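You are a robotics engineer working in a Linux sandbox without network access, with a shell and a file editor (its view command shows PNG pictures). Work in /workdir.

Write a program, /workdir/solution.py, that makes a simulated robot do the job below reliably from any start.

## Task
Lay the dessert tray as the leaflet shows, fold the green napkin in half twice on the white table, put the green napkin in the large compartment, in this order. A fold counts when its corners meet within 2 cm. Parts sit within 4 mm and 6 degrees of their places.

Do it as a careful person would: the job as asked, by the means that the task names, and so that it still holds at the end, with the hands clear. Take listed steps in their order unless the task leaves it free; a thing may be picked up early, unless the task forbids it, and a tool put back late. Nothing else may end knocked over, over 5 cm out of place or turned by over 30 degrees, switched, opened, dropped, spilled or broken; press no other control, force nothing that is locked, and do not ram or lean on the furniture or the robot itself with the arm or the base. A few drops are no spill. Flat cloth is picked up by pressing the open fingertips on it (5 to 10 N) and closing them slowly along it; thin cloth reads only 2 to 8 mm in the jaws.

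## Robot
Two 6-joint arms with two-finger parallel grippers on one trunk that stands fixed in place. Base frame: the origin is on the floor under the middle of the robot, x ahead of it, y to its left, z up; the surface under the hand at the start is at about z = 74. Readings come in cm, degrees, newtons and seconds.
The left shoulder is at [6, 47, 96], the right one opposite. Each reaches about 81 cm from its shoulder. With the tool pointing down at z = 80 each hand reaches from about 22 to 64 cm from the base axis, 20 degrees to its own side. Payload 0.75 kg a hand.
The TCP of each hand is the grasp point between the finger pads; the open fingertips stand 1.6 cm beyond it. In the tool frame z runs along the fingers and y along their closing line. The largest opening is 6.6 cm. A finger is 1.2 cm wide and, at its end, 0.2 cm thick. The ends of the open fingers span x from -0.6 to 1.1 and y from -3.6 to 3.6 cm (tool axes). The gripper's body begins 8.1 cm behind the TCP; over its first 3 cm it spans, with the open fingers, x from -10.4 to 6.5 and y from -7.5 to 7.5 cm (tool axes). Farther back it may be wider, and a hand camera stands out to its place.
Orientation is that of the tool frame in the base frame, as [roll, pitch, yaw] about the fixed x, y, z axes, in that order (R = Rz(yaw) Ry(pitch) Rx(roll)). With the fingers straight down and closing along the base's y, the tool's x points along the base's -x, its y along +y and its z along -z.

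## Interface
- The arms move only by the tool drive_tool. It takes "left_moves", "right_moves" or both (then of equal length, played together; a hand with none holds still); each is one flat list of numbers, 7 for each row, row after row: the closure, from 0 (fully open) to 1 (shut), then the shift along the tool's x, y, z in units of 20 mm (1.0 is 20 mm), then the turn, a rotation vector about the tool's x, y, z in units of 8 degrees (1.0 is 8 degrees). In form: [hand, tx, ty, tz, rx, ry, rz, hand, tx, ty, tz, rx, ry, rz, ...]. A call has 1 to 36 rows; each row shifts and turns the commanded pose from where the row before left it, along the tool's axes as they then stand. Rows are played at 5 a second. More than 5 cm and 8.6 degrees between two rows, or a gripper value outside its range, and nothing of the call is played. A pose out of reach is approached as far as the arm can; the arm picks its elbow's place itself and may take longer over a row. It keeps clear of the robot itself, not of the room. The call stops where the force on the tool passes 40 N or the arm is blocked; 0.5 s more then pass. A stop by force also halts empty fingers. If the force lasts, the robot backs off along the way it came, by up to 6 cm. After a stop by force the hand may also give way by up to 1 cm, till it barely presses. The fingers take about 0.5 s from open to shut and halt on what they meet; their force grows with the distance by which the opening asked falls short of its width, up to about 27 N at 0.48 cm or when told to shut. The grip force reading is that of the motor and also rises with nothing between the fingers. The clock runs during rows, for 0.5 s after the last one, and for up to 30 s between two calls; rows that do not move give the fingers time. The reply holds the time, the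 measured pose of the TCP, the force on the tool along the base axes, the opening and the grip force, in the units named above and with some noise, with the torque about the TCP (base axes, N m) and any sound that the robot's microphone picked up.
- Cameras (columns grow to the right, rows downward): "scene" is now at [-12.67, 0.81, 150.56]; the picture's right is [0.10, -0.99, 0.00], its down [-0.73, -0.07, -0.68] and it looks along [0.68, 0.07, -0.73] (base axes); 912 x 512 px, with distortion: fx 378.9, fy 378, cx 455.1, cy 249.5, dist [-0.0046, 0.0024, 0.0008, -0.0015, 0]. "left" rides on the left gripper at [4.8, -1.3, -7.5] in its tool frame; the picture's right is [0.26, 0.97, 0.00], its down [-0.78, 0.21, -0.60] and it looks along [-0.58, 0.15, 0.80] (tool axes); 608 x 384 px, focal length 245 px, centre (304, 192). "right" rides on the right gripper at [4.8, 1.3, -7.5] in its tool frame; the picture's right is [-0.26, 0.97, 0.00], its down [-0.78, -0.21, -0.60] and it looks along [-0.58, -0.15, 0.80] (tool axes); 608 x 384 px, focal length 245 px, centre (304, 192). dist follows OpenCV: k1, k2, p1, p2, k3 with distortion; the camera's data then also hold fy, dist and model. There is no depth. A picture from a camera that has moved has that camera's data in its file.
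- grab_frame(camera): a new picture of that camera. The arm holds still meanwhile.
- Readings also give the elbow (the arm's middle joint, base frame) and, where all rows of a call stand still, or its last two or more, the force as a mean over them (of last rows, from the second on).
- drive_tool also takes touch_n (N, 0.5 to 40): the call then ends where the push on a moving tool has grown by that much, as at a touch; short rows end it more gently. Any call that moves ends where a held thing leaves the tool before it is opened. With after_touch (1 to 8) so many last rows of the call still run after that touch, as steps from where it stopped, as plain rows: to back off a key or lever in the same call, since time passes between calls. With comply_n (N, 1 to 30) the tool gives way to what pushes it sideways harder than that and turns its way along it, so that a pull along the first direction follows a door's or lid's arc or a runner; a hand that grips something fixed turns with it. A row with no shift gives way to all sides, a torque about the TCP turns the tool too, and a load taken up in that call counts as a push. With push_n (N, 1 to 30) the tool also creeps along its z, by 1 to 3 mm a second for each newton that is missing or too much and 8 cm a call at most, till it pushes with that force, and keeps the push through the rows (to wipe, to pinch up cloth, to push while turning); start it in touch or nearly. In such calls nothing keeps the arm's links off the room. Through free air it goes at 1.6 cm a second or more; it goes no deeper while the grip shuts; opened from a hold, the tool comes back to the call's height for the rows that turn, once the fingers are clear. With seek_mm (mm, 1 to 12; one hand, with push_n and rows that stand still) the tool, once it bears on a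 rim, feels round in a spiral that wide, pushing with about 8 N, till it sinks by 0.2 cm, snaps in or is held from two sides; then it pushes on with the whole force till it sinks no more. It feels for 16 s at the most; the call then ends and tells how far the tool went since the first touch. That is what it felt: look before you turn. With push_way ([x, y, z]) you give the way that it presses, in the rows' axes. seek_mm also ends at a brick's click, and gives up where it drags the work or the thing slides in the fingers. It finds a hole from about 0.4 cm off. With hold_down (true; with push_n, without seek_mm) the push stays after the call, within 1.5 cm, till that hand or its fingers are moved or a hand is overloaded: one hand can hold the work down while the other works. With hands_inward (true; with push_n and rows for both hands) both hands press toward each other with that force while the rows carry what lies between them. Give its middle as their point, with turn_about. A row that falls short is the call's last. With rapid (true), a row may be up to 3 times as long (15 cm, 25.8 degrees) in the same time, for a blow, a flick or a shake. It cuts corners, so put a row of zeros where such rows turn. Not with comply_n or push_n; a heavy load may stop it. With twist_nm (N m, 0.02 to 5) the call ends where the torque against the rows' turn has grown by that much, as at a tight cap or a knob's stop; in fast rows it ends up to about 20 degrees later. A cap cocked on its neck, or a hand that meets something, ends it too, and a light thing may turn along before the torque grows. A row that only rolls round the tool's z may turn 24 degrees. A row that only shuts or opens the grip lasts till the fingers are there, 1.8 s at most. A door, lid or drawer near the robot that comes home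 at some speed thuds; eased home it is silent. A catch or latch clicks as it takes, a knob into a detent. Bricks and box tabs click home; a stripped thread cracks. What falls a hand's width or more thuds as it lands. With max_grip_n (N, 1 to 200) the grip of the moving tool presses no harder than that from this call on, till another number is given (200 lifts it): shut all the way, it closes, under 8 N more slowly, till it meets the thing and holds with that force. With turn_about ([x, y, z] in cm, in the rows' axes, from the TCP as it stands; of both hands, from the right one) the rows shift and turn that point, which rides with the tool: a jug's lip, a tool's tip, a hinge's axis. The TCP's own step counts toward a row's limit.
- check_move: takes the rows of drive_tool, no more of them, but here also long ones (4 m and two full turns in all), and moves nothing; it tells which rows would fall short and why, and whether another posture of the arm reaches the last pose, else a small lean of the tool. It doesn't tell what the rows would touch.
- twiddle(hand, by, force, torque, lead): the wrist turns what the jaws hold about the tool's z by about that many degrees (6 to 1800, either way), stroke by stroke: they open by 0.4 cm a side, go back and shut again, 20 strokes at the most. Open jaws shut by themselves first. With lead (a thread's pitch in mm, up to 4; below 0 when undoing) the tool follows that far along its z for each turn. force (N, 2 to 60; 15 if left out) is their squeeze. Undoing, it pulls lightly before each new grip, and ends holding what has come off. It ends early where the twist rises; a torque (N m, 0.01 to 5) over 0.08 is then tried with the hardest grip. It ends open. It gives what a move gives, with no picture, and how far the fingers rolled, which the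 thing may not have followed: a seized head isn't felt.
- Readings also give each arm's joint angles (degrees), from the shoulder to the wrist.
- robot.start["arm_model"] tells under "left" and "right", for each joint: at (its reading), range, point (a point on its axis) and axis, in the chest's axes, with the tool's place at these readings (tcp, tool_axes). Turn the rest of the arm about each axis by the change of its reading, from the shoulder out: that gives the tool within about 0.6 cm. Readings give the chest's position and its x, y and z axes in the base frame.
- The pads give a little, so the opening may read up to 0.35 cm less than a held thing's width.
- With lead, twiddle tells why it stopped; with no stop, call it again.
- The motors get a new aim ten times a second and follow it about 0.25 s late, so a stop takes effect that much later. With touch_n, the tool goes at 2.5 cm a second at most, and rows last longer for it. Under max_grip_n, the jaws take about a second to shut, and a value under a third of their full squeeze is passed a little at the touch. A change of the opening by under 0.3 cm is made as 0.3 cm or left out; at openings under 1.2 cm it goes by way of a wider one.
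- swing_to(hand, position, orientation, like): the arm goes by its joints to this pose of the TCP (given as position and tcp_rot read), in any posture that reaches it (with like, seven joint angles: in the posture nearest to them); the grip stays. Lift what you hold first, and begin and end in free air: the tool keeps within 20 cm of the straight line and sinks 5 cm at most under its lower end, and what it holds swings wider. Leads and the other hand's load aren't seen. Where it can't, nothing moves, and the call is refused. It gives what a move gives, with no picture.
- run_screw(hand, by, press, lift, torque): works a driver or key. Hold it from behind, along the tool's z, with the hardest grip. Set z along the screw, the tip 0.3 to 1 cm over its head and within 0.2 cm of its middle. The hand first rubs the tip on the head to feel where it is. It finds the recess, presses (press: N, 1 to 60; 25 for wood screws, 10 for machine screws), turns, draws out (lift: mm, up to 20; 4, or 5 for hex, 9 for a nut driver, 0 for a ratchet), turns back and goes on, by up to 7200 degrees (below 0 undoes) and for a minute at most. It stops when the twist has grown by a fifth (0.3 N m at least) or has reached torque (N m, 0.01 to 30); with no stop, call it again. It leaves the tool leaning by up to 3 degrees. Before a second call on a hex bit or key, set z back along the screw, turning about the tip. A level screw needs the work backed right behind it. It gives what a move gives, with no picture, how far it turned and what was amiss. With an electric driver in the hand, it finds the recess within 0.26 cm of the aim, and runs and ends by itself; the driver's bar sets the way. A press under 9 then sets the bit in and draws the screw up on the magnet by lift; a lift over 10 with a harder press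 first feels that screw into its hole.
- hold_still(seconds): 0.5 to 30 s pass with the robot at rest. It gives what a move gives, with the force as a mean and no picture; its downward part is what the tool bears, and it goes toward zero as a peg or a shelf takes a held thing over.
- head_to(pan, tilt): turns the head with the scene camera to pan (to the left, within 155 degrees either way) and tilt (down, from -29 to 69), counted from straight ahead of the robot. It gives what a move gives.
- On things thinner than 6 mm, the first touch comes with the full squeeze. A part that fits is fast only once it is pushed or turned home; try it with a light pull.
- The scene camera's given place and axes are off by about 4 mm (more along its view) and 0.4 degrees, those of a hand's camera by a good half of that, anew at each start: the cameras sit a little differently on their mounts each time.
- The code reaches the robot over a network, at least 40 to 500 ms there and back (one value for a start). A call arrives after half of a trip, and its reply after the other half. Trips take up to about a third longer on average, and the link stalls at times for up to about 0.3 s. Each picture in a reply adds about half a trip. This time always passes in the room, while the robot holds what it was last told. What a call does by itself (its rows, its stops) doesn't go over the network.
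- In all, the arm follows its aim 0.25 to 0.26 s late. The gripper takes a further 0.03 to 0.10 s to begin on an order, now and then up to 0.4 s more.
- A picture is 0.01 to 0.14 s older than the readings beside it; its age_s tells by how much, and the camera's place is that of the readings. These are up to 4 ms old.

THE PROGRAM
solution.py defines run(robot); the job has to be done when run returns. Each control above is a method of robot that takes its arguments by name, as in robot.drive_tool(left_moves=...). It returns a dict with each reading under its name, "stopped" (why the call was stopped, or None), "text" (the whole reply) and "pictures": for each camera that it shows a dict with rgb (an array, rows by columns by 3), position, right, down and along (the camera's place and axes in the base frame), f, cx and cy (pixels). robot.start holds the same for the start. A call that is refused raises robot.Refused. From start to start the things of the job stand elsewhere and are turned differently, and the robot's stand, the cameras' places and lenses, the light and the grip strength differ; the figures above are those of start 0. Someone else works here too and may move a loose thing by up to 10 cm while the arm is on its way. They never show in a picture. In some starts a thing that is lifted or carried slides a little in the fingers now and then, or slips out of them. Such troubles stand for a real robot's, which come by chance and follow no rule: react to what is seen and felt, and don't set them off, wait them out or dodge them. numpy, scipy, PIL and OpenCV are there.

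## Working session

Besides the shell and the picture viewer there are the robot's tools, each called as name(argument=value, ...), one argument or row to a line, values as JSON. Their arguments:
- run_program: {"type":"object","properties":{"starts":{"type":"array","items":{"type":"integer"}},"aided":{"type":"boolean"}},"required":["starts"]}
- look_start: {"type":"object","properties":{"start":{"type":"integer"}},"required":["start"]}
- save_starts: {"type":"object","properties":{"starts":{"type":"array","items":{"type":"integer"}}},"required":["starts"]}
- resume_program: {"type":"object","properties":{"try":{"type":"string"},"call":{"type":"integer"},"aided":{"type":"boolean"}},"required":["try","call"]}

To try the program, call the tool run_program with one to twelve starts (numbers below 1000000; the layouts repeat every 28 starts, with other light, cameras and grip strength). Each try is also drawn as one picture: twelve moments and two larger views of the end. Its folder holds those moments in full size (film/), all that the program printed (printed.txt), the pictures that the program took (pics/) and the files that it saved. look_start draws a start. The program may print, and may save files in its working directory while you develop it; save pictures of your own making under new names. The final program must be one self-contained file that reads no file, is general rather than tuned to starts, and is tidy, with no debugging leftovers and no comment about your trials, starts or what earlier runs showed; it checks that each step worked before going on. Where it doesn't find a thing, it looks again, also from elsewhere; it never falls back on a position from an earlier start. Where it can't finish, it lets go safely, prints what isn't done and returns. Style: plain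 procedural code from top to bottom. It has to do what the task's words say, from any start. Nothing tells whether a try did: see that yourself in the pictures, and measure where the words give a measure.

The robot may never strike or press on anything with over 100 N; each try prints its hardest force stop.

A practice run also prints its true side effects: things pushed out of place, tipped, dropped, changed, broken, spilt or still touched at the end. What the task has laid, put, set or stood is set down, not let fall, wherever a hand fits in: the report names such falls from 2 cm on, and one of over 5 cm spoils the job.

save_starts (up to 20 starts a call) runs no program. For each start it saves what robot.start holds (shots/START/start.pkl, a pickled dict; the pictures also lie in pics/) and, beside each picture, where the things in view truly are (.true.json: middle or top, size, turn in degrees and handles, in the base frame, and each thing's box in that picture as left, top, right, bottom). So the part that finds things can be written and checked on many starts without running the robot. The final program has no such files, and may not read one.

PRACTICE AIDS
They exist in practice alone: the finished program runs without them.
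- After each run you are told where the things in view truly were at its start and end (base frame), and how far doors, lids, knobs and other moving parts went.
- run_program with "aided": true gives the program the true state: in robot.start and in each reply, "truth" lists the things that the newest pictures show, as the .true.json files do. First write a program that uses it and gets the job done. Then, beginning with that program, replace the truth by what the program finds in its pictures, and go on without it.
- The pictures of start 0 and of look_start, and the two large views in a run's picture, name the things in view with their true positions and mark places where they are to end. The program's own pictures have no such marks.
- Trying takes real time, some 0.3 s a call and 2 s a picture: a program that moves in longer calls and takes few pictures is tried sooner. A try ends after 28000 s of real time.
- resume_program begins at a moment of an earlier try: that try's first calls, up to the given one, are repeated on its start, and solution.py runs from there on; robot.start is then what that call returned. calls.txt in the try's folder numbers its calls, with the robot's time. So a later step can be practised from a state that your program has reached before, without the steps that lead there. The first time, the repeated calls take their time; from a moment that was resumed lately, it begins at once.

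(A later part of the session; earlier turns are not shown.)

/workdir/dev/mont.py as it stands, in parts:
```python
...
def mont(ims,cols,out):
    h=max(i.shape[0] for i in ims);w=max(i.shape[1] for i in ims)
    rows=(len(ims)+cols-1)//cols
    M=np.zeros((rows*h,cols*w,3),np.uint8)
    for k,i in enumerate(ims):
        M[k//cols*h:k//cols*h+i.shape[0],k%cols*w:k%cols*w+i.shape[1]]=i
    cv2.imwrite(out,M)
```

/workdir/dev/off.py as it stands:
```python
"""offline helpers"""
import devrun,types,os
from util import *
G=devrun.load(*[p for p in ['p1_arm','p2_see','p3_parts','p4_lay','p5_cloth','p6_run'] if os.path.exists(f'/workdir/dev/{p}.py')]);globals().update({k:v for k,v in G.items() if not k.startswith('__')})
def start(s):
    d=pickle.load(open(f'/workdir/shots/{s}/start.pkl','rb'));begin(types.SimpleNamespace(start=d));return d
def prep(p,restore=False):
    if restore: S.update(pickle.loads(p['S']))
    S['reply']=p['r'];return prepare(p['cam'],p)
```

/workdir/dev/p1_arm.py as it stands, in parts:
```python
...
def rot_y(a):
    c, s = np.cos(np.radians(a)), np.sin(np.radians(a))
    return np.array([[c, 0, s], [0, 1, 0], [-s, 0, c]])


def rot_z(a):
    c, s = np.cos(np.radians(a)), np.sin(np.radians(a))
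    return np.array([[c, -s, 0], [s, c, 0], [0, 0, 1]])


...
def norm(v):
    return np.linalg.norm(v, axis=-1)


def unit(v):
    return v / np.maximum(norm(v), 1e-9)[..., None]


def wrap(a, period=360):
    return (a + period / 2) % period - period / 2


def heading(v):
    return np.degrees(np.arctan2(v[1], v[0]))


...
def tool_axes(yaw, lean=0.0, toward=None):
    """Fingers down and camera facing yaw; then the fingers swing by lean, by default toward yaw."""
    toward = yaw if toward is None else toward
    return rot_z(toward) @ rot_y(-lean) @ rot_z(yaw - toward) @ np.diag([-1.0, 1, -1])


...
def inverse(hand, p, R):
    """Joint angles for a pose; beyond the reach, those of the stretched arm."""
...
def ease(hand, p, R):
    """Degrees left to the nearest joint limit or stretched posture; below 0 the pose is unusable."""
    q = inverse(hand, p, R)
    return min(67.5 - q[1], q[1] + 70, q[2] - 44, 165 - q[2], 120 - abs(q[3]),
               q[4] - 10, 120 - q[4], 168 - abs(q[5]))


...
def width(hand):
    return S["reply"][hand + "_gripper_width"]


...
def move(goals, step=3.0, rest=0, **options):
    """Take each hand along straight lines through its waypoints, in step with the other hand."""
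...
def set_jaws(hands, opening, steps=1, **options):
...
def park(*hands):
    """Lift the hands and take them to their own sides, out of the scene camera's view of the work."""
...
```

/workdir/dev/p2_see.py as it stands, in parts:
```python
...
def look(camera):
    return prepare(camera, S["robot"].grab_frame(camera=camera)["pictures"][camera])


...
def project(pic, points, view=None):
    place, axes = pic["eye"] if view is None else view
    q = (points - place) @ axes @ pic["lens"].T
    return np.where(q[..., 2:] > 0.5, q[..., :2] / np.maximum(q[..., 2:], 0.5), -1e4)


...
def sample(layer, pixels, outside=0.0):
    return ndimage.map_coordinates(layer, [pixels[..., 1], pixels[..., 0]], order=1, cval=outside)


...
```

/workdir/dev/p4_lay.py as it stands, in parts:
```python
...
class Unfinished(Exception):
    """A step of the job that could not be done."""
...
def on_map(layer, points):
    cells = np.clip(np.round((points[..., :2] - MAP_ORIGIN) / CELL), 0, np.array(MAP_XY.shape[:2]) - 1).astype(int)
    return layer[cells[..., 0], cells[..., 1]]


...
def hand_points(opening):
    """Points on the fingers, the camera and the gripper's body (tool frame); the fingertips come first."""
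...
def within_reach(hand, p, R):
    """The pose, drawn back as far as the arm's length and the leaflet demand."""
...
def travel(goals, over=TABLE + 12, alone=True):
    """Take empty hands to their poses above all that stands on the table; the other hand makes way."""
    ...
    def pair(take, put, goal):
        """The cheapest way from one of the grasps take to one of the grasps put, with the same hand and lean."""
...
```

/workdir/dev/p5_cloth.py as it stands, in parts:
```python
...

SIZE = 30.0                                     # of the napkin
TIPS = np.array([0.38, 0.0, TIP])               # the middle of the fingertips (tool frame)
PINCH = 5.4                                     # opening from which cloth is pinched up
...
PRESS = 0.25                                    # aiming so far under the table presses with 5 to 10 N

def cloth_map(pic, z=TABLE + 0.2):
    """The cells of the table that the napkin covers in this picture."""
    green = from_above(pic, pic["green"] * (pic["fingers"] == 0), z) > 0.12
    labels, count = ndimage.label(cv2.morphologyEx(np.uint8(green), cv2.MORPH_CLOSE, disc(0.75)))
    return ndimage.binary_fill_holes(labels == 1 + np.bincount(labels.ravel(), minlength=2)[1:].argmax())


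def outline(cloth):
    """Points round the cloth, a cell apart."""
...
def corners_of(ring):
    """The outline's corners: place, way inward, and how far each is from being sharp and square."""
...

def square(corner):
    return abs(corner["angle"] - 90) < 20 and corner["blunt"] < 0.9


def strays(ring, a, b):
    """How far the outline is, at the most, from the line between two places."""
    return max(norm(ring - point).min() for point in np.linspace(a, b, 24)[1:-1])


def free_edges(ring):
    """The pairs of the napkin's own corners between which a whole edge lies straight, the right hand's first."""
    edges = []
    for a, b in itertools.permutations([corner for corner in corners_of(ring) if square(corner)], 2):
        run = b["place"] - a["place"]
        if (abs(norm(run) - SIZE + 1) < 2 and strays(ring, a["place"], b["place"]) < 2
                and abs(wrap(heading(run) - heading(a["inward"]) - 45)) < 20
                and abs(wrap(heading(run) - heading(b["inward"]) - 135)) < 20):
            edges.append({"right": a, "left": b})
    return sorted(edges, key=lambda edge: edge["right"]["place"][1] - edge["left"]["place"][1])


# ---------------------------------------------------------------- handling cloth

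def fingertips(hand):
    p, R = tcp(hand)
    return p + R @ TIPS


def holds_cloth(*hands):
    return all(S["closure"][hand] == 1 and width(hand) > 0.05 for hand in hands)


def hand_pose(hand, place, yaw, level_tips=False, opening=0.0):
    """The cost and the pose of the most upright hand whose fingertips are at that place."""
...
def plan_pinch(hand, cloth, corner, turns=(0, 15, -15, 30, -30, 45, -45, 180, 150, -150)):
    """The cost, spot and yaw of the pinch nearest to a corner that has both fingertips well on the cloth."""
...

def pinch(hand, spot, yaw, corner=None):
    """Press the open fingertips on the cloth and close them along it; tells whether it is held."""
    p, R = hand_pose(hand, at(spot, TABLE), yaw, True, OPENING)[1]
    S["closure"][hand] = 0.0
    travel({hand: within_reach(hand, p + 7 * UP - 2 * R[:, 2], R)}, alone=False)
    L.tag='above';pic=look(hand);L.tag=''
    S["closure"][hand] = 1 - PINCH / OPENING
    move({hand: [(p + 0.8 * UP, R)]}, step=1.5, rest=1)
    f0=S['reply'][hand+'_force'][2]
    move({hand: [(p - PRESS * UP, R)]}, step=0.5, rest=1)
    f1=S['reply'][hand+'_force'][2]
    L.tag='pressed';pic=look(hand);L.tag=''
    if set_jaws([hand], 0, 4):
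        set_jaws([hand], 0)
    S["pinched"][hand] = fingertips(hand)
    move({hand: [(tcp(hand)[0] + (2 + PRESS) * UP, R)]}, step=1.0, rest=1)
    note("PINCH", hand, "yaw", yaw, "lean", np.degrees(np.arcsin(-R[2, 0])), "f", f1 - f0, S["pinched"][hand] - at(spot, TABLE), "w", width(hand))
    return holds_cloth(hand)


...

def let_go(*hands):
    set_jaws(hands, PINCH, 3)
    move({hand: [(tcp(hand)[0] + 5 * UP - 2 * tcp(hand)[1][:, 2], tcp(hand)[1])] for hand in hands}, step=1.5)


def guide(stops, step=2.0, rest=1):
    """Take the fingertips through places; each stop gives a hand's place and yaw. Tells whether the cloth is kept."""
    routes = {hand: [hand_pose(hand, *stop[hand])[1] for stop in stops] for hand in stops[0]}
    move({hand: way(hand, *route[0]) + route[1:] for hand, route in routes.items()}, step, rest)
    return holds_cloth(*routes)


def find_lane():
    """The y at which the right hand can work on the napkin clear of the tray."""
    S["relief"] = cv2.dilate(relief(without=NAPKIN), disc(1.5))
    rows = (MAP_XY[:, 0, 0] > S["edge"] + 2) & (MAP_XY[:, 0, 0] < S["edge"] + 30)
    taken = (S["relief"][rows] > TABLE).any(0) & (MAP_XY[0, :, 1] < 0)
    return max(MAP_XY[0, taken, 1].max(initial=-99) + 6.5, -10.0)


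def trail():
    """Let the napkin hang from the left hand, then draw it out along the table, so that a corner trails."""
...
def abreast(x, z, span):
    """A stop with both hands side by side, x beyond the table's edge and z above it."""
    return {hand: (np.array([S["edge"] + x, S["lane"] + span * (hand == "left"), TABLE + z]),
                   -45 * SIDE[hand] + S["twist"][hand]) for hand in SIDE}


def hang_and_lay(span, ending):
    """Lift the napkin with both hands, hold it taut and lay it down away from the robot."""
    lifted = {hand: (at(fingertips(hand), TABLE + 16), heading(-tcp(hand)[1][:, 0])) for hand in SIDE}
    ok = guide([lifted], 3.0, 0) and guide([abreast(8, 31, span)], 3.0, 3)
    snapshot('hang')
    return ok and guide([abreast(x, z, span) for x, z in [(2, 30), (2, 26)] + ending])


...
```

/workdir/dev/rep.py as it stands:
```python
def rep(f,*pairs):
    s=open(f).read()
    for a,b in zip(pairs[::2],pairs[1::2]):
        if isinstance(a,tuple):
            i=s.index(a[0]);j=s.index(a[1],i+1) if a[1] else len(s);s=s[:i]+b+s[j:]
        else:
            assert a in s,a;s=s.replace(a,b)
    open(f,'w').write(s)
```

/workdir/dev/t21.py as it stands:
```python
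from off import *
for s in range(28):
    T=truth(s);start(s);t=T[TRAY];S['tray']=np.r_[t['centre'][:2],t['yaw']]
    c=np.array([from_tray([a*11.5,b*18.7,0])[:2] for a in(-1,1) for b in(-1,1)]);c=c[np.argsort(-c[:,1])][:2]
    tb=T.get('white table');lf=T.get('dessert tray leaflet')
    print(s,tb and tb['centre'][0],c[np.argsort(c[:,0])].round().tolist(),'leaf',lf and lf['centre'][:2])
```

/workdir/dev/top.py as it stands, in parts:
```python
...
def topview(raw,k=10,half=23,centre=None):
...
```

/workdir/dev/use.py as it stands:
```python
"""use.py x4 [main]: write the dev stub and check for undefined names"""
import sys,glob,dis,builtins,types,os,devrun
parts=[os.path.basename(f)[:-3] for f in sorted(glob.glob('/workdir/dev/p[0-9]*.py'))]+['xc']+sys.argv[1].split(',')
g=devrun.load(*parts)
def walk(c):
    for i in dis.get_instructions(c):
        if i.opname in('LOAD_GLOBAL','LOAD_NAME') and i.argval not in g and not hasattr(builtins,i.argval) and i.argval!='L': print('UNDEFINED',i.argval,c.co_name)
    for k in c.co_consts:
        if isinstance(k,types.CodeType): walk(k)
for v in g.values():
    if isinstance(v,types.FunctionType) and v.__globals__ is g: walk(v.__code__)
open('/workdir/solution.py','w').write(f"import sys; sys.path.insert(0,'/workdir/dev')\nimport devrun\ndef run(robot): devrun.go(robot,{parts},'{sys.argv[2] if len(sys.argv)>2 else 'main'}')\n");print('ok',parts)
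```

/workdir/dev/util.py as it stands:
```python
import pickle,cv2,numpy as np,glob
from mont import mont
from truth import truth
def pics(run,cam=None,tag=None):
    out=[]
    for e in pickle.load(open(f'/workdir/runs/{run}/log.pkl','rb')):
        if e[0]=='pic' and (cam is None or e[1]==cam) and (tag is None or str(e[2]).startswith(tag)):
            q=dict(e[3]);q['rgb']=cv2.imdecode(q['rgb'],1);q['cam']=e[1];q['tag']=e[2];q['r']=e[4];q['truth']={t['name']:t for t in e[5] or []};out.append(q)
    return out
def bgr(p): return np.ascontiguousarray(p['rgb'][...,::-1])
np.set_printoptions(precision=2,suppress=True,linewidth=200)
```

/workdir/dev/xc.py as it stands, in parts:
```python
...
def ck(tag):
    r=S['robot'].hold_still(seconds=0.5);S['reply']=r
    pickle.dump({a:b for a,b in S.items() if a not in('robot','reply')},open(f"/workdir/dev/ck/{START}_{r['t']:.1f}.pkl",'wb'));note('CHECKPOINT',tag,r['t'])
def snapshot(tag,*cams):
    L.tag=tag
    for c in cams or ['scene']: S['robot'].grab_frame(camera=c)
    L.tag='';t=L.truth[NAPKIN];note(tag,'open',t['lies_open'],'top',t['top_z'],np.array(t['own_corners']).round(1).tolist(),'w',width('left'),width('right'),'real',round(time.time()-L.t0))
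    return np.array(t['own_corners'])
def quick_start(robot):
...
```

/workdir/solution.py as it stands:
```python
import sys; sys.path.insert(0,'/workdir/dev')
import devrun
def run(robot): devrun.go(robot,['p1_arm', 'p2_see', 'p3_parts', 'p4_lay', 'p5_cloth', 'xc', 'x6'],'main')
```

```bash
cd /workdir/dev; sed -i "s/tb and tb\['centre'\]\[0\]/tb and [v for v in tb.values() if isinstance(v,list)][0][0]/" t21.py; python t21.py; grep -n "^TRAY_HALF\|^COMPARTMENT" p*.py; grep -n "def tray_shortfall" -A75 p4_lay.py
```

```text
0 52.5 [[32.0, -13.0], [70.0, -17.0]] leaf [71.9, 15.4]
1 62.5 [[42.0, -22.0], [65.0, -21.0]] leaf None
2 52.5 [[27.0, -22.0], [50.0, -23.0]] leaf [74.2, 2.2]
3 57.5 [[31.0, -29.0], [53.0, -26.0]] leaf None
4 62.5 [[42.0, -11.0], [65.0, -12.0]] leaf None
5 52.5 [[43.0, -12.0], [79.0, -22.0]] leaf None
6 57.5 [[34.0, -21.0], [71.0, -28.0]] leaf [75.3, 13.2]
7 62.5 [[32.0, -15.0], [69.0, -13.0]] leaf None
8 57.5 [[34.0, -27.0], [70.0, -20.0]] leaf None
9 57.5 [[46.0, -14.0], [68.0, -21.0]] leaf [77.6, 15.2]
10 57.5 [[38.0, -23.0], [76.0, -22.0]] leaf None
11 52.5 [[30.0, -16.0], [67.0, -14.0]] leaf [71.2, 11.6]
12 52.5 [[31.0, -32.0], [68.0, -34.0]] leaf [75.0, 1.5]
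13 57.5 [[43.0, -19.0], [80.0, -19.0]] leaf None
14 57.5 [[32.0, -32.0], [69.0, -29.0]] leaf None
15 None [[27.0, -8.0], [50.0, -6.0]] leaf None
16 52.5 [[27.0, -24.0], [64.0, -25.0]] leaf [72.3, -0.5]
17 57.5 [[39.0, -9.0], [76.0, -17.0]] leaf [76.0, 17.2]
18 52.5 [[37.0, -10.0], [60.0, -10.0]] leaf [72.1, 20.6]
19 None [[29.0, -17.0], [52.0, -17.0]] leaf None
20 52.5 [[31.0, -22.0], [68.0, -23.0]] leaf [73.6, 15.6]
21 57.5 [[32.0, -27.0], [69.0, -34.0]] leaf [68.1, 6.3]
22 62.5 [[35.0, -23.0], [72.0, -29.0]] leaf None
23 52.5 [[42.0, -24.0], [79.0, -30.0]] leaf [74.3, 7.5]
24 52.5 [[37.0, -14.0], [74.0, -16.0]] leaf [74.1, 10.0]
25 62.5 [[44.0, -15.0], [67.0, -17.0]] leaf None
26 57.5 [[28.0, -35.0], [65.0, -28.0]] leaf None
27 57.5 [[30.0, -28.0], [68.0, -31.0]] leaf None
p2_see.py:132:TRAY_HALF = np.array([11.3, 18.5])
p2_see.py:136:COMPARTMENT = np.array([0.0, 7.2, TRAY_FLOOR])
516:def tray_shortfall():
517-    """How far the tray has to come, and can come, for an upright hand to reach all its places."""
518-    out, others = tray_handle()[1], np.vstack([spine(name, pose) for name, pose in S["parts"].items()] + [UP])
519-    places = np.array([np.add(part["place"], part["hold"]) for part in PARTS.values() if part["on"] == TRAY])
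520-    for pull in range(13):
521-        farthest = norm((from_tray(places + pull * out) - shoulder("right"))[:, :2]).max()
522-        ahead = abs(in_tray(others) - (pull + 3) * out)[:, :2] < TRAY_HALF + 1.5
523-        if farthest < (57 if pull else 61) or ahead.all(1).any():
524-            break
525-    return pull
526-
527-
528-def slide_tray(distance):
529-    """Take the tray by its near rim and slide it along the table, toward the robot or back."""
530-    handle, out = tray_handle()
531-    for _ in range(4):
532-        p, yaw = from_tray(handle) + TIP * UP, S["tray"][2] + heading(out)
533-        R = max(tool_axes(yaw + 90), tool_axes(yaw - 90), key=lambda R: ease("right", p, R))
534-        travel({"right": (p + 6 * UP, R)})
535-        set_jaws(["right"], 3.5)
536-        if look_by_tray("right") is None or norm(from_tray(handle) + TIP * UP - p) > 0.8:
537-            take_stock([])
538-            continue
539-        move({"right": [(p + 0.8 * UP, R)]}, step=1.0, rest=1)
540-        settle("right", p, within=0.2)
541-        grip("right", 25)
542-        if width("right") > 0.2:
543-            move({"right": [(tcp("right")[0] + distance * rot_z(yaw)[:, 0] + 0.2 * UP, R)]}, step=0.5, rest=1)
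544-        set_jaws(["right"], 3.5)
545-        withdraw("right")
546-        return take_stock([])
```

```bash
cd /workdir/dev; cp p5_cloth.py old5a.txt; python - <<'E'
s=open('p5_cloth.py').read()
a=s.index('def square(corner)');b=s.index('# ---------------------------------------------------------------- handling cloth')
s=s[:a]+'''def strays(ring, a, b):
    """How far the outline is, at the most, from the line between two places."""
    return max(norm(ring - point).min() for point in np.linspace(a, b, 24)[1:-1])


def area(cloth):
    """How much of the table the napkin covers, as a share of its own size."""
    return cloth.sum() * (CELL / SIZE) ** 2


def stripe(pic, cloth, through, way, reach=4.0):
    """The points, from edge to edge, of the napkin's white stripe that runs this way near that place."""
    F, aside, along = rot_z(way)[:2, :2], np.arange(-reach - 0.75, reach + 0.8, CELL), np.arange(-22, 22, 2 * CELL)
    points = through + np.stack(np.meshgrid(along, aside, indexing="ij"), -1) @ F.T
    pale = np.log(0.06 + sample(pic["rgb"][..., 0], project(pic, np.dstack([points, np.full(points.shape[:2], TABLE + 0.3)]))))
    points = points[:, 3:-3]
    score = np.clip(pale[:, 3:-3] - np.maximum(pale[:, :-6], pale[:, 6:]), 0, 0.4) * on_map(cloth, points)
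    jump = 0.03 * (np.arange(score.shape[1])[:, None] - np.arange(score.shape[1])) ** 2
    for k in range(1, len(score)):
        score[k] += (score[k - 1] - jump).max(1)
    path = [score[-1].argmax()]
    for row in score[-2::-1]:
        path.append((row - jump[path[-1]]).argmax())
    line = ndimage.zoom(ndimage.gaussian_filter1d(points[np.arange(len(path)), path[::-1]], 1.5, axis=0), (4, 1), order=1)
    return line[on_map(cloth, line)]


'''+s[b:]
s=s.replace('SIZE = 30.0','SIZE = 32.0')
a=s.index('def pinch(');b=s.index('def let_go')
s=s[:a]+'''def pinch(poses):
    """Press the open fingertips on the cloth and close them along it; tells whether it is held."""
    for hand in poses:
        S["closure"][hand] = 0.0
    travel({hand: within_reach(hand, p + 7 * UP - 2 * R[:, 2], R) for hand, (p, R) in poses.items()}, alone=False)
    for hand in poses:
        L.tag='above';pic=look(hand);L.tag=''
        S["closure"][hand] = 1 - PINCH / OPENING
    move({hand: [(p + 0.8 * UP, R)] for hand, (p, R) in poses.items()}, step=1.5, rest=1)
    f0={hand:S['reply'][hand+'_force'][2] for hand in poses}
    move({hand: [(p - PRESS * UP, R)] for hand, (p, R) in poses.items()}, step=0.5, rest=1)
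    f1={hand:S['reply'][hand+'_force'][2]-f0[hand] for hand in poses}
    if set_jaws(poses, 0, 4):
        set_jaws(poses, 0)
    for hand in poses:
        S["pinched"][hand] = fingertips(hand)
    move({hand: [(tcp(hand)[0] + (2 + PRESS) * UP, R)] for hand, (p, R) in poses.items()}, step=1.0, rest=1)
    for hand, (p, R) in poses.items():
        L.tag='held';pic=look(hand);L.tag=''
        note("PINCH", hand, "yaw", int(heading(-R[:, 0])), "lean", int(np.degrees(np.arcsin(-R[2, 0]))), "f", f1[hand], S["pinched"][hand] - p - R @ TIPS, "w", width(hand))
    return holds_cloth(*poses)


def take_corner(hand, cloth, corner, **choice):
    cost, spot, yaw = plan_pinch(hand, cloth, corner, **choice)
    if cost >= 1000:
        return False
    S["twist"][hand] = wrap(yaw - heading(corner["inward"]))
    return pinch({hand: hand_pose(hand, at(spot, TABLE), yaw, True, OPENING)[1]})


'''+s[b:]
a=s.index('def hang_and_lay')
s=s[:a]+'''def hang_and_lay(span):
    """Lift the napkin with both hands, hold it taut and lay it down away from the robot."""
    lifted = {hand: (at(fingertips(hand), TABLE + 16), heading(-tcp(hand)[1][:, 0])) for hand in SIDE}
    ok = guide([lifted], 3.0, 0) and guide([abreast(1, 33, span)], 3.0, 4)
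    snapshot('hang')
    return ok and guide([abreast(x, z, span) for x, z in [(3, 29), (15, 17), (27, 5), (28, 1.5)]])


def ridge_pose(hand, stop, lean, flip):
    """A hand's pose at its end of a ridge of cloth. A stop gives the ridge's middle, way, length and roll."""
    middle, way, span, roll = stop
    F, inward = rot_z(way - 90) @ rot_y(-roll), -90 * SIDE[hand]
    R = F @ tool_axes(inward + flip, lean, inward)
    return middle + SIDE[hand] * span / 2 * F[:, 1] - R @ TIPS + 0.47 * abs(np.sin(np.radians(lean))) * UP, R


def plan_ridge(stops):
    """The cost and the poses with which both hands take a ridge through these stops without twisting it."""
    options = {hand: [] for hand in SIDE}
    for hand, lean, flip in itertools.product(SIDE, range(-24, 45, 6), (0, 180)):
        poses = [ridge_pose(hand, stop, lean, flip) for stop in stops]
        bodies = np.array([p + hand_points(OPENING)[36:] @ R.T for p, R in poses])
        spare = min(ease(hand, p, R) for p, R in poses)
        blocked = (bodies[:, 48:, 2] < on_map(S["relief"], bodies[:, 48:]) + 0.5).any()
        options[hand].append(((lean / 30) ** 2 + 4 * np.exp(-spare / 10) + 1000 * blocked + 50 * max(-spare, 0), lean, poses, bodies[0]))
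    plans = []
    for right, left in itertools.product(options["right"], options["left"]):
        wall = rot_z(stops[0][1]) @ rot_y((left[1] - right[1]) / 2)[:, 0]
        gap = (left[3] @ wall).min() - (right[3] @ wall).max()
        plans.append((right[0] + left[0] + 1000 * (gap < 2.5), {"right": right[2], "left": left[2]}))
    return min(plans, key=lambda plan: plan[0])


def fold_along(line, end, way, inset=1.5, roll=40, stretch=0.3, hang=19):
    """Pinch both ends of a line, lift it till the halves hang together and lay them down toward the robot."""
    run = line[-1] - line[0]
    spots = [line[abs(norm(line - tip) - inset).argmin()] for tip in (line[0], line[-1])]
    middle, start, span = np.mean(spots, axis=0), heading(spots[1] - spots[0]), norm(spots[1] - spots[0])
    out = rot_z(way - 90)[:2, 0]
    stops = [(at(middle, TABLE), start, span, 0), (at(middle, TABLE + hang), start, span + stretch, 0)]
    stops += [(at(end + far * out, TABLE + z), way, span + stretch, share * roll)
              for far, z, share in ((19, hang, 0.2), (16, 15, 0.3), (8, 7.5, 0.7), (2, 2.5, 1), (0, 2, 1))]
    cost, poses = plan_ridge(stops)
    note("FOLD", cost, spots, span, start)
    if cost >= 1000 or not pinch({hand: poses[hand][0] for hand in SIDE}):
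        return False
    move({hand: poses[hand][1:3] for hand in SIDE}, step=1.5, rest=5)
    snapshot('fhang')
    move({hand: poses[hand][3:] for hand in SIDE}, step=1.5, rest=1)
    snapshot('down')
    kept = holds_cloth(*SIDE)
    set_jaws(SIDE, 2.0, 2)
    move({hand: [(p - 5 * R[:, 2], R), (p - 6 * R[:, 2] + 6 * UP, R)] for hand in SIDE for p, R in poses[hand][-1:]}, step=1.2)
    return kept


def spread_out():
    """Open the napkin out; returns its middle stripe."""
    for _ in range(9):
        held = [hand for hand in SIDE if holds_cloth(hand)]
        park(*[hand for hand in SIDE if hand not in held])
        L.tag='state';pic = look("scene");L.tag=''
        cloth = cloth_map(pic)
        ring = outline(cloth)
        corners = [corner for corner in corners_of(ring)
                   if all(norm(corner["place"] - fingertips(hand)[:2]) > 12 for hand in held)]
        note("STATE", held, area(cloth), [(c['place'].round().tolist(), int(c['angle'])) for c in corners])
        if held and (held == ["right"] or area(cloth) > 0.52):
            let_go(*held)
        elif area(cloth) > 0.52:
            middle = MAP_XY[cloth].mean(0)
            near = np.median(ring[(abs(ring[:, 1] - middle[1]) < 9) & (ring[:, 0] < middle[0]), 0])
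            return stripe(pic, cloth, np.array([near + 14.5, middle[1]]), 90)
        elif not held:
            tips = corners + [{"place": p, "inward": unit(ring.mean(0) - p)} for p in ring[::20]]
            tip = min(tips, key=lambda tip: plan_pinch("left", cloth, tip)[0] - norm(tip["place"] - ring.mean(0)))
            if take_corner("left", cloth, tip):
                trail()
        else:
            hand, other = ("left", "right") if len(held) == 2 else ("right", "left")
            anchor, choice = fingertips(other)[:2], {"turns": [-45]} if len(held) == 2 else {}

            def cost(corner):
                far = norm(corner["place"] - anchor)
                fit = abs(far - 28) / 2 if len(held) == 2 else -far / 2
                return fit + abs(corner["angle"] - 90) / 10 + 2 * corner["blunt"] + plan_pinch(hand, cloth, corner, **choice)[0] / 2

            corner = min(corners, key=cost, default=None)
            if corner is None or cost(corner) > 100:
                let_go(*held)
                continue
            if hand in held:
                let_go(hand)
            if take_corner(hand, cloth, corner, **choice):
                span = norm(fingertips("left") - fingertips("right"))
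                hang_and_lay(span + 3 if len(held) == 1 else span + 0.5)
    raise Unfinished("the napkin could not be spread out")
'''
open('p5_cloth.py','w').write(s)
E
cat > x7.py <<'E'
def rect(cloth):
    m,s,a=cv2.minAreaRect(MAP_XY[cloth].astype(np.float32));k=round(a/90);return np.array(m),np.array(s[::-1] if k%2 else s),a-90*k
def gaps(tag):
    park(*SIDE);C=snapshot(tag);note('GAPS',tag,np.array([norm(C[i]-C[j]) for i,j in((0,1),(1,2),(2,3),(3,0),(0,2),(1,3))]).round(1));ck(tag);return C
def main(robot):
    quick_start(robot);S.update(pinched={},twist={});S['lane']=max(find_lane(),-6);note('lane',S['lane'])
    line=spread_out();ck('spread')
    fold_along(line,np.array([max(34,S['edge']+5),S['lane']+12]),100)
    gaps('fold1')
    pic=look('scene');cloth=cloth_map(pic);m,s,a=rect(cloth);note('rect',m,s,a)
    fold_along(stripe(pic,cloth,m,a),np.array([max(34,S['edge']+5),S['lane']+5]),90)
    C=gaps('fold2')
E
sed -i 's/if t\[.centre.\]\[1\]<(-14 if k<2 else -9): continue/if t["centre"][1]<(-20 if k<2 else -14): continue/' xc.py
python use.py x7 && python mock.py 19 019_start19 35 35 61 73 73 87 87 91 91 91 91 120 120 | cut -c1-200
```

```text
ok ['p1_arm', 'p2_see', 'p3_parts', 'p4_lay', 'p5_cloth', 'xc', 'x7']
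  mock: ease left -10 [43.54  6.37 89.03]
33 cleared 84.7 0.49
33 lane -6
35 STATE [] 0.26 [([36.0, 24.0], 95), ([45.0, 16.0], 107), ([51.0, 22.0], 136), ([53.0, 41.0], 75)]
42 PINCH left yaw 73 lean 0 f 0.0 [ 0.38 -0.3   0.04] w 0.2
46 STATE ['left'] 0.36 [([33.0, 15.0], 119), ([37.0, -0.0], 85), ([44.0, 3.0], 133)]
53 PINCH right yaw 73 lean 20 f 0.0 [-0.48 -0.23 -0.66] w 0.2
56 hang open 0.24 top 81.4 [[51.0, 24.0, 74.1], [47.3, 16.7, 74.7], [36.5, 23.4, 74.1], [53.4, 37.9, 74.1]] w 0.2 0.2 real 3
58 STATE ['left', 'right'] 0.49 [([33.0, 15.0], 91)]
67 PINCH left yaw -46 lean 0 f 0.0 [ 0.2  -0.54  0.  ] w 0.2
70 hang open 0.24 top 81.4 [[51.0, 24.0, 74.1], [47.3, 16.7, 74.7], [36.5, 23.4, 74.1], [53.4, 37.9, 74.1]] w 0.2 0.2 real 3
72 STATE ['left', 'right'] 0.68 [([26.0, -6.0], 90), ([33.0, 22.0], 91)]
76 STATE [] 0.71 [([26.0, -6.0], 92), ([53.0, -8.0], 121), ([56.0, 18.0], 104), ([50.0, 22.0], 99), ([33.0, 22.0], 91)]
77 CHECKPOINT spread 196.4
77 FOLD 2700.36 [array([42.21, -6.55]), array([44.55, 17.86])] 24.53 84.52
78 fold1 open 0.24 top 81.4 [[51.0, 24.0, 74.1], [47.3, 16.7, 74.7], [36.5, 23.4, 74.1], [53.4, 37.9, 74.1]] w 5.4 5.4 real 4
78 GAPS fold1 [ 8.2 12.7 22.3 14.1 14.5 22.1]
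79 CHECKPOINT fold1 196.4
80 rect [41.46  7.17] [28.48 30.71] -5.53
80 FOLD 3400.05 [array([32.63,  9.27]), array([53.56,  6.75])] 21.07 -6.88
81 fold2 open 0.24 top 81.4 [[51.0, 24.0, 74.1], [47.3, 16.7, 74.7], [36.5, 23.4, 74.1], [53.4, 37.9, 74.1]] w 5.4 5.4 real 4
81 GAPS fold2 [ 8.2 12.7 22.3 14.1 14.5 22.1]
82 CHECKPOINT fold2 196.4
real 4
```

```bash
cd /workdir/dev; sed -i 's/area(cloth) > 0.52/area(cloth) > 0.6/' p5_cloth.py; cat > t22.py <<'E'
from off import *
start(19)
def show(stops):
  for hand in SIDE:
    for lean in (0,18,30):
      print(hand,lean,[[int(ease(hand,*ridge_pose(hand,s,lean,f))) for s in stops] for f in (0,180)])
def mk(m,st,span,end,way,roll=40,hang=19):
    out=rot_z(way-90)[:2,0];end=np.array(end)
    return [(at(m,74),st,span,0),(at(m,74+hang),st,span,0)]+[(at(end+far*out,74+z),way,span,sh*roll) for far,z,sh in ((19, hang, 0.2), (16, 15, 0.3), (8, 7.5, 0.7), (2, 2.5, 1), (0, 2, 1))]
show(mk([43,6],85,28,[34,6],100))
print();show(mk([42,6],10,13,[34,0],90))
for d in sorted(glob.glob('/workdir/runs/019*'))[:4]:
    print([(round(area(cloth_map(prep(p,True))),2).item(),p['truth'][NAPKIN]['lies_open']) for p in pics(d.split('/')[-1],'scene','state')][:9])
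E
python t22.py
```

```text
left 0 [[26, 34, 30, 44, 26, 30, 31], [27, 35, 32, 29, -8, 30, 31]]
left 18 [[30, 44, 43, 32, 1, 1, 3], [29, 45, 44, 32, 0, -1, 0]]
left 30 [[29, 50, 40, 26, -41, -34, -30], [29, 50, 39, 25, -38, -36, -32]]
right 0 [[16, 10, -32, -28, 30, 23, 23], [17, 12, -32, -18, 14, 11, 16]]
right 18 [[24, 31, -32, 6, 8, -4, -7], [24, 33, -32, 8, 8, -8, -10]]
right 30 [[20, 42, -16, 16, 4, -57, -58], [19, 41, -13, 17, 4, -55, -59]]

left 0 [[1, -32, -32, -3, 30, 27, 27], [-1, -32, -32, 0, 0, 13, 17]]
left 18 [[-32, -32, -2, 20, 10, 14, 16], [-32, -32, 0, 22, 6, 14, 16]]
left 30 [[-32, -32, 12, 31, -4, -26, -24], [-32, -32, 14, 32, -5, -29, -26]]
right 0 [[-16, -32, -32, -3, 30, 27, 27], [-10, -32, -32, 0, 0, 13, 17]]
right 18 [[10, -3, -2, 20, 10, 14, 16], [10, 0, 0, 22, 6, 14, 16]]
right 30 [[13, 12, 12, 31, -4, -26, -24], [13, 14, 14, 32, -5, -29, -26]]
[(0.23, 0.2), (0.41, 0.4), (0.48, 0.44), (0.47, 0.42), (0.47, 0.39), (0.3, 0.29), (0.48, 0.11), (0.31, 0.14), (0.32, 0.14)]
[(0.26, 0.22), (0.34, 0.33), (0.42, 0.38), (0.58, 0.56), (0.62, 0.57)]
[(0.25, 0.2), (0.24, 0.21), (0.37, 0.34), (0.46, 0.39), (0.32, 0.32), (0.34, 0.33), (0.4, 0.4), (0.29, 0.27), (0.16, 0.18)]
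[(0.26, 0.24), (0.21, 0.2), (0.24, 0.22), (0.36, 0.32), (0.49, 0.42), (0.68, 0.62), (0.71, 0.63)]
```

```bash
cd /workdir/dev; sed -i 's/area(cloth) > 0.6/area(cloth) > 0.54/' p5_cloth.py; python - <<'E'
s=open('p5_cloth.py').read()
a=s.index('def ridge_pose');b=s.index('def fold_along')
s=s[:a]+'''def ridge_options(hand, stop, flip, former):
    """The best ways for a hand to hold its end of a ridge of cloth: cost, lean, pose and the hand's points."""
    middle, way, span, wish = stop
    options, inward = [], -90 * SIDE[hand]
    for lean, roll in itertools.product(range(-32, 49, 8), [0] if former is None else range(-20, 51, 10)):
        F = rot_z(way - 90) @ rot_y(-roll)
        R = F @ tool_axes(inward + flip, lean, inward)
        p = middle + SIDE[hand] * span / 2 * F[:, 1] - R @ TIPS + 0.47 * abs(np.sin(np.radians(lean))) * UP
        spare, body = ease(hand, p, R), p + HAND_BODY @ R.T
        blocked = spare < 0 or (body[:, 2] < on_map(S["relief"], body) + 0.5).any()
        cost = (lean / 40) ** 2 + ((roll - wish) / 25) ** 2 + 4 * np.exp(-spare / 8) + 1000 * blocked
        options.append((cost + (0 if former is None else (lean - former) / 20) ** 2, lean, (p, R), body))
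    return sorted(options, key=lambda option: option[0])[:16]


def plan_ridge(stops):
    """The cost and the poses with which both hands take a ridge through stops (middle, way, length, roll)."""
    plans = []
    for flips in itertools.product((0, 180), repeat=2):
        total, leans, poses = 0, (None, None), {hand: [] for hand in SIDE}
        for stop in stops:
            pairs = []
            for left, right in itertools.product(*map(ridge_options, SIDE, [stop] * 2, flips, leans)):
                wall = rot_z(stop[1]) @ rot_y((left[1] - right[1]) / 2)[:, 0]
                pairs.append((left[0] + right[0] + 1000 * (min(left[3] @ wall) < max(right[3] @ wall) + 4), left, right))
            cost, left, right = min(pairs, key=lambda pair: pair[0])
            total, leans = total + cost, (left[1], right[1])
            poses["left"].append(left[2])
            poses["right"].append(right[2])
        rolls = [[inverse(hand, *pose)[5] for pose in poses[hand]] for hand in SIDE]
        plans.append((total + 1000 * (abs(np.diff(rolls)).max() > 150), poses))
    return min(plans, key=lambda plan: plan[0])


'''+s[b:]
s=s.replace('''    stops = [(at(middle, TABLE), start, span, 0), (at(middle, TABLE + hang), start, span + stretch, 0)]
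''','''    stops = [(at(middle, TABLE), start, span, 0),
             (at(0.8 * middle + 0.2 * (end + 19 * out), TABLE + 13), start + 0.2 * wrap(way - start), span + stretch, 0)]
''').replace('''

def cloth_map''','''HAND_BODY = hand_points(0)[48:]


def cloth_map''',1).replace('10 NHAND_BODY','10 N\nHAND_BODY')
s=s.replace('note("FOLD", cost, spots, span, start)','note("FOLD", cost, spots, span, start);[note(h,np.array([R[:2,2] for p,R in poses[h]]).round(2).tolist(),[int(ease(h,*q)) for q in poses[h]]) for h in SIDE]')
open('p5_cloth.py','w').write(s)
E
head -12 p5_cloth.py; python use.py x7 && python mock.py 19 019_start19 35 35 61 73 73 87 87 91 91 91 91 120 120 | cut -c1-200 | tail -22
```

```text
# ---------------------------------------------------------------- seeing the napkin

SIZE = 32.0                                     # of the napkin
TIPS = np.array([0.38, 0.0, TIP])               # the middle of the fingertips (tool frame)
PINCH = 5.4                                     # opening from which cloth is pinched up
MARGIN = 1.0                                    # of cloth round each fingertip
PRESS = 0.25                                    # aiming so far under the table presses with 5 to 10 N
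HAND_BODY = hand_points(0)[48:]


def cloth_map(pic, z=TABLE + 0.2):
    """The cells of the table that the napkin covers in this picture."""
ok ['p1_arm', 'p2_see', 'p3_parts', 'p4_lay', 'p5_cloth', 'xc', 'x7']
72 STATE ['left', 'right'] 0.68 [([26.0, -6.0], 90), ([33.0, 22.0], 91)]
76 STATE [] 0.71 [([26.0, -6.0], 92), ([53.0, -8.0], 121), ([56.0, 18.0], 104), ([50.0, 22.0], 99), ([33.0, 22.0], 91)]
77 CHECKPOINT spread 196.4
77 FOLD 7.01 [array([42.21, -6.55]), array([44.55, 17.86])] 24.53 84.52
77 left [[-0.01, -0.14], [-0.01, -0.14], [0.19, -0.11], [0.19, -0.11], [0.49, 0.09], [0.63, 0.11], [0.34, 0.06]] [26, 39, 35, 44, 28, 31, 23]
77 right [[0.03, 0.27], [0.18, 0.27], [0.38, 0.48], [0.24, 0.45], [0.28, 0.33], [0.6, 0.25], [0.6, 0.25]] [21, 32, 17, 19, 22, 15, 16]
85 PINCH left yaw -95 lean 8 f 0.0 [ 0.27 -0.45  0.04] w 0.2
86 PINCH right yaw 84 lean 16 f 0.0 [-0.31 -0.39 -0.61] w 0.2
88 fhang open 0.24 top 81.4 [[51.0, 24.0, 74.1], [47.3, 16.7, 74.7], [36.5, 23.4, 74.1], [53.4, 37.9, 74.1]] w 0.2 0.2 real 5
90 down open 0.24 top 81.4 [[51.0, 24.0, 74.1], [47.3, 16.7, 74.7], [36.5, 23.4, 74.1], [53.4, 37.9, 74.1]] w 0.2 0.2 real 5
94 fold1 open 0.24 top 81.4 [[51.0, 24.0, 74.1], [47.3, 16.7, 74.7], [36.5, 23.4, 74.1], [53.4, 37.9, 74.1]] w 2.0 2.0 real 5
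94 GAPS fold1 [ 8.2 12.7 22.3 14.1 14.5 22.1]
95 CHECKPOINT fold1 252.4
96 rect [38.54  3.54] [17.43 26.39] -7.13
96 FOLD 2013.16 [array([32.94,  5.25]), array([45.35,  5.57])] 12.41 1.49
96 left [[0.28, 0.01], [0.11, -0.32], [0.5, -0.14], [0.34, -0.14], [0.17, -0.14], [0.64, -0.14], [0.64, -0.14]] [15, 23, 16, 18, 27, 22, 25]
96 right [[0.14, 0.0], [0.5, 0.17], [0.31, 0.41], [0.16, 0.41], [0.33, 0.28], [0.62, 0.28], [0.62, 0.28]] [5, 33, 25, 27, 18, 15, 17]
97 fold2 open 0.24 top 81.4 [[51.0, 24.0, 74.1], [47.3, 16.7, 74.7], [36.5, 23.4, 74.1], [53.4, 37.9, 74.1]] w 2.0 2.0 real 6
97 GAPS fold2 [ 8.2 12.7 22.3 14.1 14.5 22.1]
98 CHECKPOINT fold2 252.4
real 6
```

```bash
cd /workdir/dev; python - <<'E'
from rep import rep
rep('p5_cloth.py','''        options.append((cost + (0 if former is None else (lean - former) / 20) ** 2, lean, (p, R), body))
    return sorted(options, key=lambda option: option[0])[:16]
''','''        if not blocked:
            options.append({"cost": cost + (0 if former is None else (lean - former) / 20) ** 2,
                            "lean": lean, "roll": roll, "pose": (p, R), "body": body})
    return options
''',' + 1000 * blocked\n        if not','\n        if not',
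'''            pairs = []
            for left, right in itertools.product(*map(ridge_options, SIDE, [stop] * 2, flips, leans)):
                wall = rot_z(stop[1]) @ rot_y((left[1] - right[1]) / 2)[:, 0]
                pairs.append((left[0] + right[0] + 1000 * (min(left[3] @ wall) < max(right[3] @ wall) + 4), left, right))
            cost, left, right = min(pairs, key=lambda pair: pair[0])
            total, leans = total + cost, (left[1], right[1])
            poses["left"].append(left[2])
            poses["right"].append(right[2])
        rolls = [[inverse(hand, *pose)[5] for pose in poses[hand]] for hand in SIDE]
        plans.append((total + 1000 * (abs(np.diff(rolls)).max() > 150), poses))
    return min(plans, key=lambda plan: plan[0])
''','''            pairs = [(left["cost"] + right["cost"] + ((left["roll"] - right["roll"]) / 20) ** 2, left, right)
                     for left, right in itertools.product(*map(ridge_options, SIDE, [stop] * 2, flips, leans))]
            for cost, left, right in sorted(pairs, key=lambda pair: pair[0]):
                wall = rot_z(stop[1]) @ rot_y((left["lean"] - right["lean"]) / 2)[:, 0]
                if (left["body"] @ wall).min() > (right["body"] @ wall).max() + 3:
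                    break
            else:
                break
            total, leans = total + cost, (left["lean"], right["lean"])
            poses["left"].append(left["pose"])
            poses["right"].append(right["pose"])
        else:
            rolls = [[inverse(hand, *pose)[5] for pose in poses[hand]] for hand in SIDE]
            plans.append((total + 1000 * (abs(np.diff(rolls)).max() > 150), poses))
    return min(plans, key=lambda plan: plan[0], default=(1000, {hand: [] for hand in SIDE}))
''','''    run = line[-1] - line[0]
''','','''    out = rot_z(way - 90)[:2, 0]
    stops = [(at(middle, TABLE), start, span, 0),
             (at(0.8 * middle + 0.2 * (end + 19 * out), TABLE + 13), start + 0.2 * wrap(way - start), span + stretch, 0)]
    stops += [(at(end + far * out, TABLE + z), way, span + stretch, share * roll)
              for far, z, share in ((19, hang, 0.2), (16, 15, 0.3), (8, 7.5, 0.7), (2, 2.5, 1), (0, 2, 1))]
    cost, poses = plan_ridge(stops)
''','''    plans = []
    for way in ways:
        out = rot_z(way - 90)[:2, 0]
        stops = [(at(middle, TABLE), start, span, 0),
                 (at(0.8 * middle + 0.2 * (end + 19 * out), TABLE + 13), start + 0.2 * wrap(way - start), span + stretch, 0)]
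        stops += [(at(end + far * out, TABLE + z), way, span + stretch, share * roll)
                  for far, z, share in ((19, hang, 0.2), (16, 15, 0.3), (8, 7.5, 0.7), (2, 2.5, 1), (0, 2, 1))]
        plans.append(plan_ridge(stops));note('way',way,plans[-1][0])
    cost, poses = min(plans, key=lambda plan: plan[0])
''','def fold_along(line, end, way,','def fold_along(line, end, ways,')
rep('x7.py',',100)',',[90,100])',']),90)',']),[45,60,75,90])')
E
python use.py x7 && python mock.py 19 019_start19 35 35 61 73 73 87 87 91 91 91 91 120 120 | cut -c1-200 | tail -26 | grep -v "open 0"
```

```text
ok ['p1_arm', 'p2_see', 'p3_parts', 'p4_lay', 'p5_cloth', 'xc', 'x7']
77 CHECKPOINT spread 196.4
77 way 90 5.07
77 way 100 7.85
77 FOLD 5.07 [array([42.21, -6.55]), array([44.55, 17.86])] 24.53 84.52
77 left [[-0.01, -0.14], [-0.01, -0.14], [0.34, -0.14], [0.17, -0.14], [0.34, 0.0], [0.64, 0.0], [0.64, 0.0]] [26, 36, 34, 36, 28, 24, 25]
77 right [[0.03, 0.27], [0.02, 0.27], [0.31, 0.41], [0.16, 0.41], [0.33, 0.28], [0.64, 0.14], [0.64, 0.14]] [21, 25, 21, 24, 20, 23, 24]
85 PINCH left yaw -95 lean 8 f 0.0 [ 0.27 -0.45  0.04] w 0.2
86 PINCH right yaw 84 lean 16 f 0.0 [-0.31 -0.39 -0.61] w 0.2
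94 GAPS fold1 [ 8.2 12.7 22.3 14.1 14.5 22.1]
95 CHECKPOINT fold1 251.6
96 rect [38.54  3.54] [17.43 26.39] -7.13
96 way 45 1000
96 way 60 1000
96 way 75 1000
96 way 90 1000
96 FOLD 1000 [array([32.94,  5.25]), array([45.35,  5.57])] 12.41 1.49
96 left [] []
96 right [] []
97 GAPS fold2 [ 8.2 12.7 22.3 14.1 14.5 22.1]
98 CHECKPOINT fold2 251.6
real 7
```

```bash
cd /workdir/dev; python - <<'E'
from rep import rep
rep('p5_cloth.py','.max() + 3:','.max() + 1.5:','inset=1.5','inset=1.3')
rep('x7.py',"max(34,S['edge']+5),S['lane']+12","max(35.5,S['edge']+5.5),S['lane']+10")
E
cat > t22.py <<'E'
from off import *
p=pics('019_start19','scene','state')[-1];prep(p,True)
G['pinch']=lambda p:False
for x,y,a in ((33,4,0),(34,4,0),(34,8,0),(35,8,10),(35,11,10)):
    print(x,y,a);fold_along(np.array([x,y])+np.outer(np.linspace(0,16,100),rot_z(a)[:2,0]),np.array([35,-1]),[60,90])
E
python t22.py | cut -c1-170
```

```text
33 4 0
 way 60 1000
 way 90 1000
 FOLD 1000 [array([34.29,  4.  ]), array([47.71,  4.  ])] 13.41 0.0
 left [] []
 right [] []
34 4 0
 way 60 1000
 way 90 1000
 FOLD 1000 [array([35.29,  4.  ]), array([48.71,  4.  ])] 13.41 0.0
 left [] []
 right [] []
34 8 0
 way 60 26.23
 way 90 1018.96
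 FOLD 26.23 [array([35.29,  8.  ]), array([48.71,  8.  ])] 13.41 0.0
 left [[0.0, 0.0], [0.07, -0.33], [0.59, -0.5], [0.4, -0.55], [0.15, -0.4], [0.15, -0.4], [0.07, -0.51]] [0, 10, 14, 19, 24, 17, 15]
 right [[0.64, -0.0], [0.66, 0.0], [0.6, 0.12], [0.55, -0.0], [0.42, 0.07], [0.55, -0.0], [0.36, -0.05]] [2, 23, 26, 34, 26, 31, 30]
35 8 10
 way 60 22.26
 way 90 1013.19
 FOLD 22.26 [array([36.27,  8.22]), array([49.48, 10.55])] 13.41 10.0
 left [[0.27, 0.05], [0.32, -0.06], [0.66, -0.38], [0.48, -0.44], [0.43, -0.25], [0.43, -0.25], [0.3, -0.17]] [15, 16, 10, 17, 24, 12, 22]
 right [[0.4, 0.07], [0.38, 0.14], [0.74, 0.19], [0.71, 0.06], [0.55, -0.0], [0.5, -0.13], [0.36, -0.05]] [2, 22, 15, 20, 20, 23, 14]
35 11 10
 way 60 1000
 way 90 1000
 FOLD 1000 [array([36.27, 11.22]), array([49.48, 13.55])] 13.41 10.0
 left [] []
 right [] []
```

```bash
cd /workdir/dev; cat > t23.py <<'E'
from off import *
d=start(19);print([j['range'] for j in d['arm_model']['right']['joints']] if 'joints' in d['arm_model']['right'] else d['arm_model']['right'])
for x,y in((35,0),(35,4),(35,8)):
  for lean in (16,24,32,40):
    R=tool_axes(0,lean);print(x,y,lean,inverse('right',np.array([x,y,74])-R@TIPS,R).round())
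E
python t23.py | cut -c1-600
```

```text
{'at': [28.78, 1.23, 0.0, 86.34, -0.02, 93.07, 28.67], 'range': [[-175.0, 175.0], [-104.0, 70.0], [0.0, 0.0], [2.0, 178.0], [-175.0, 175.0], [-105.0, 126.0], [-175.0, 175.0]], 'point': [[6.0, -47.0, -4.8], [6.0, -47.0, 0.0], [6.0, -47.0, 0.0], [11.78, -43.83, 29.87], [29.3, -34.21, 30.72], [38.05, -29.4, 31.14], [37.95, -29.46, 20.67]], 'axis': [[0.0, 0.0, 1.0], [-0.4814, 0.8765, 0.0], [0.0, 0.0, 0.0], [-0.4814, 0.8765, 0.0], [0.8757, 0.481, 0.0425], [-0.4814, 0.8765, -0.0004], [-0.0094, -0.0057, -0.9999]], 'slides': [False, False, False, False, False, False, False], 'tcp': [37.87, -29.51, 11.
35 0 16 [ 64.  50.  71. -18.  53.  74.]
35 0 24 [ 66.  49.  75. -30.  49.  85.]
35 0 32 [ 69.  49.  79. -42.  48.  97.]
35 0 40 [ 72.  50.  81. -54.  49. 109.]
35 4 16 [ 65.  58.  56. -17.  61.  73.]
35 4 24 [ 68.  56.  61. -27.  56.  82.]
35 4 32 [ 71.  56.  65. -38.  54.  92.]
35 4 40 [ 73.  57.  67. -49.  54. 102.]
35 8 16 [ 67.  70.  30. -15.  74.  71.]
35 8 24 [ 70.  67.  40. -24.  67.  78.]
35 8 32 [ 72.  65.  45. -34.  63.  86.]
35 8 40 [ 74.  65.  49. -45.  62.  95.]
```

```bash
cd /workdir/dev; python - <<'E'
from rep import rep
rep('p5_cloth.py','''                wall = rot_z(stop[1]) @ rot_y((left["lean"] - right["lean"]) / 2)[:, 0]
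                if (left["body"] @ wall).min() > (right["body"] @ wall).max() + 1.5:
''','''                if ((left["body"] @ walls).min(0) - (right["body"] @ walls).max(0)).max() > 2:
''','''            for cost, left, right in sorted(''','''            walls = rot_z(stop[1]) @ np.column_stack([rot_y(tilt)[:, 0] for tilt in range(-50, 51, 10)])
            for cost, left, right in sorted(''')
E
sed -i 's/\[60,90\]/[45,60,75]/' t22.py; python t22.py | cut -c1-170
```

```text
33 4 0
 way 45 1000
 way 60 23.36
 way 75 1019.02
 FOLD 23.36 [array([34.29,  4.  ]), array([47.71,  4.  ])] 13.41 0.0
 left [[0.28, 0.0], [0.34, -0.26], [0.66, -0.38], [0.48, -0.44], [0.36, -0.37], [0.22, -0.29], [0.07, -0.51]] [9, 19, 10, 17, 18, 19, 15]
 right [[0.64, -0.0], [0.66, 0.0], [0.6, 0.12], [0.6, 0.12], [0.6, 0.12], [0.6, 0.12], [0.36, -0.05]] [11, 31, 26, 22, 21, 23, 30]
34 4 0
 way 45 1000
 way 60 23.84
 way 75 1019.45
 FOLD 23.84 [array([35.29,  4.  ]), array([48.71,  4.  ])] 13.41 0.0
 left [[0.28, 0.0], [0.34, -0.26], [0.66, -0.38], [0.48, -0.44], [0.36, -0.37], [0.22, -0.29], [0.07, -0.51]] [7, 16, 10, 17, 18, 19, 15]
 right [[0.64, -0.0], [0.66, 0.0], [0.6, 0.12], [0.6, 0.12], [0.6, 0.12], [0.6, 0.12], [0.36, -0.05]] [11, 31, 26, 22, 21, 23, 30]
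34 8 0
 way 45 1000
 way 60 24.64
 way 75 1020.18
 FOLD 24.64 [array([35.29,  8.  ]), array([48.71,  8.  ])] 13.41 0.0
 left [[0.28, 0.0], [0.3, -0.11], [0.66, -0.38], [0.48, -0.44], [0.36, -0.37], [0.22, -0.29], [0.07, -0.51]] [14, 12, 10, 17, 18, 19, 15]
 right [[0.64, -0.0], [0.63, 0.13], [0.6, 0.12], [0.6, 0.12], [0.6, 0.12], [0.6, 0.12], [0.36, -0.05]] [2, 30, 26, 22, 21, 23, 30]
35 8 10
 way 45 1000
 way 60 22.14
 way 75 1016.57
 FOLD 22.14 [array([36.27,  8.22]), array([49.48, 10.55])] 13.41 10.0
 left [[0.14, 0.02], [0.25, -0.27], [0.66, -0.38], [0.48, -0.44], [0.36, -0.37], [0.22, -0.29], [0.07, -0.51]] [12, 24, 10, 17, 18, 19, 15]
 right [[0.52, 0.09], [0.55, 0.04], [0.6, 0.12], [0.6, 0.12], [0.6, 0.12], [0.6, 0.12], [0.36, -0.05]] [5, 20, 26, 22, 21, 23, 30]
35 11 10
 way 45 1000
 way 60 1000
 way 75 1000
 FOLD 1000 [array([36.27, 11.22]), array([49.48, 13.55])] 13.41 10.0
 left [] []
 right [] []
```

```bash
cd /workdir/dev; cat > t24.py <<'E'
from top import *
ims=[]
for run,n in(('019_start3',99),('019_start23',77),('019_start27',122),('019_start27',150),('019_start12',64),('019_start19',91),('019_start2',59),('019_start23',49)):
    raw=[p for p in pics(run) if p['n']==n][0];im,to,pic=topview(raw,8);cloth=cloth_map(pic);ring=outline(cloth);middle=MAP_XY[cloth].mean(0)
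    near = np.median(ring[(abs(ring[:, 1] - middle[1]) < 9) & (ring[:, 0] < middle[0]), 0])
    for p in stripe(pic,cloth,np.array([near+14.5,middle[1]]),90)[::6]: cv2.circle(im,to(p),1,(255,0,255),-1)
    ims.append(im)
mont(ims,4,'a.png')
E
python t24.py; sed -i 's/\[45,60,75,90\]/[52,60,68]/' x7.py; python use.py x7
```

```text
ok ['p1_arm', 'p2_see', 'p3_parts', 'p4_lay', 'p5_cloth', 'xc', 'x7']
```

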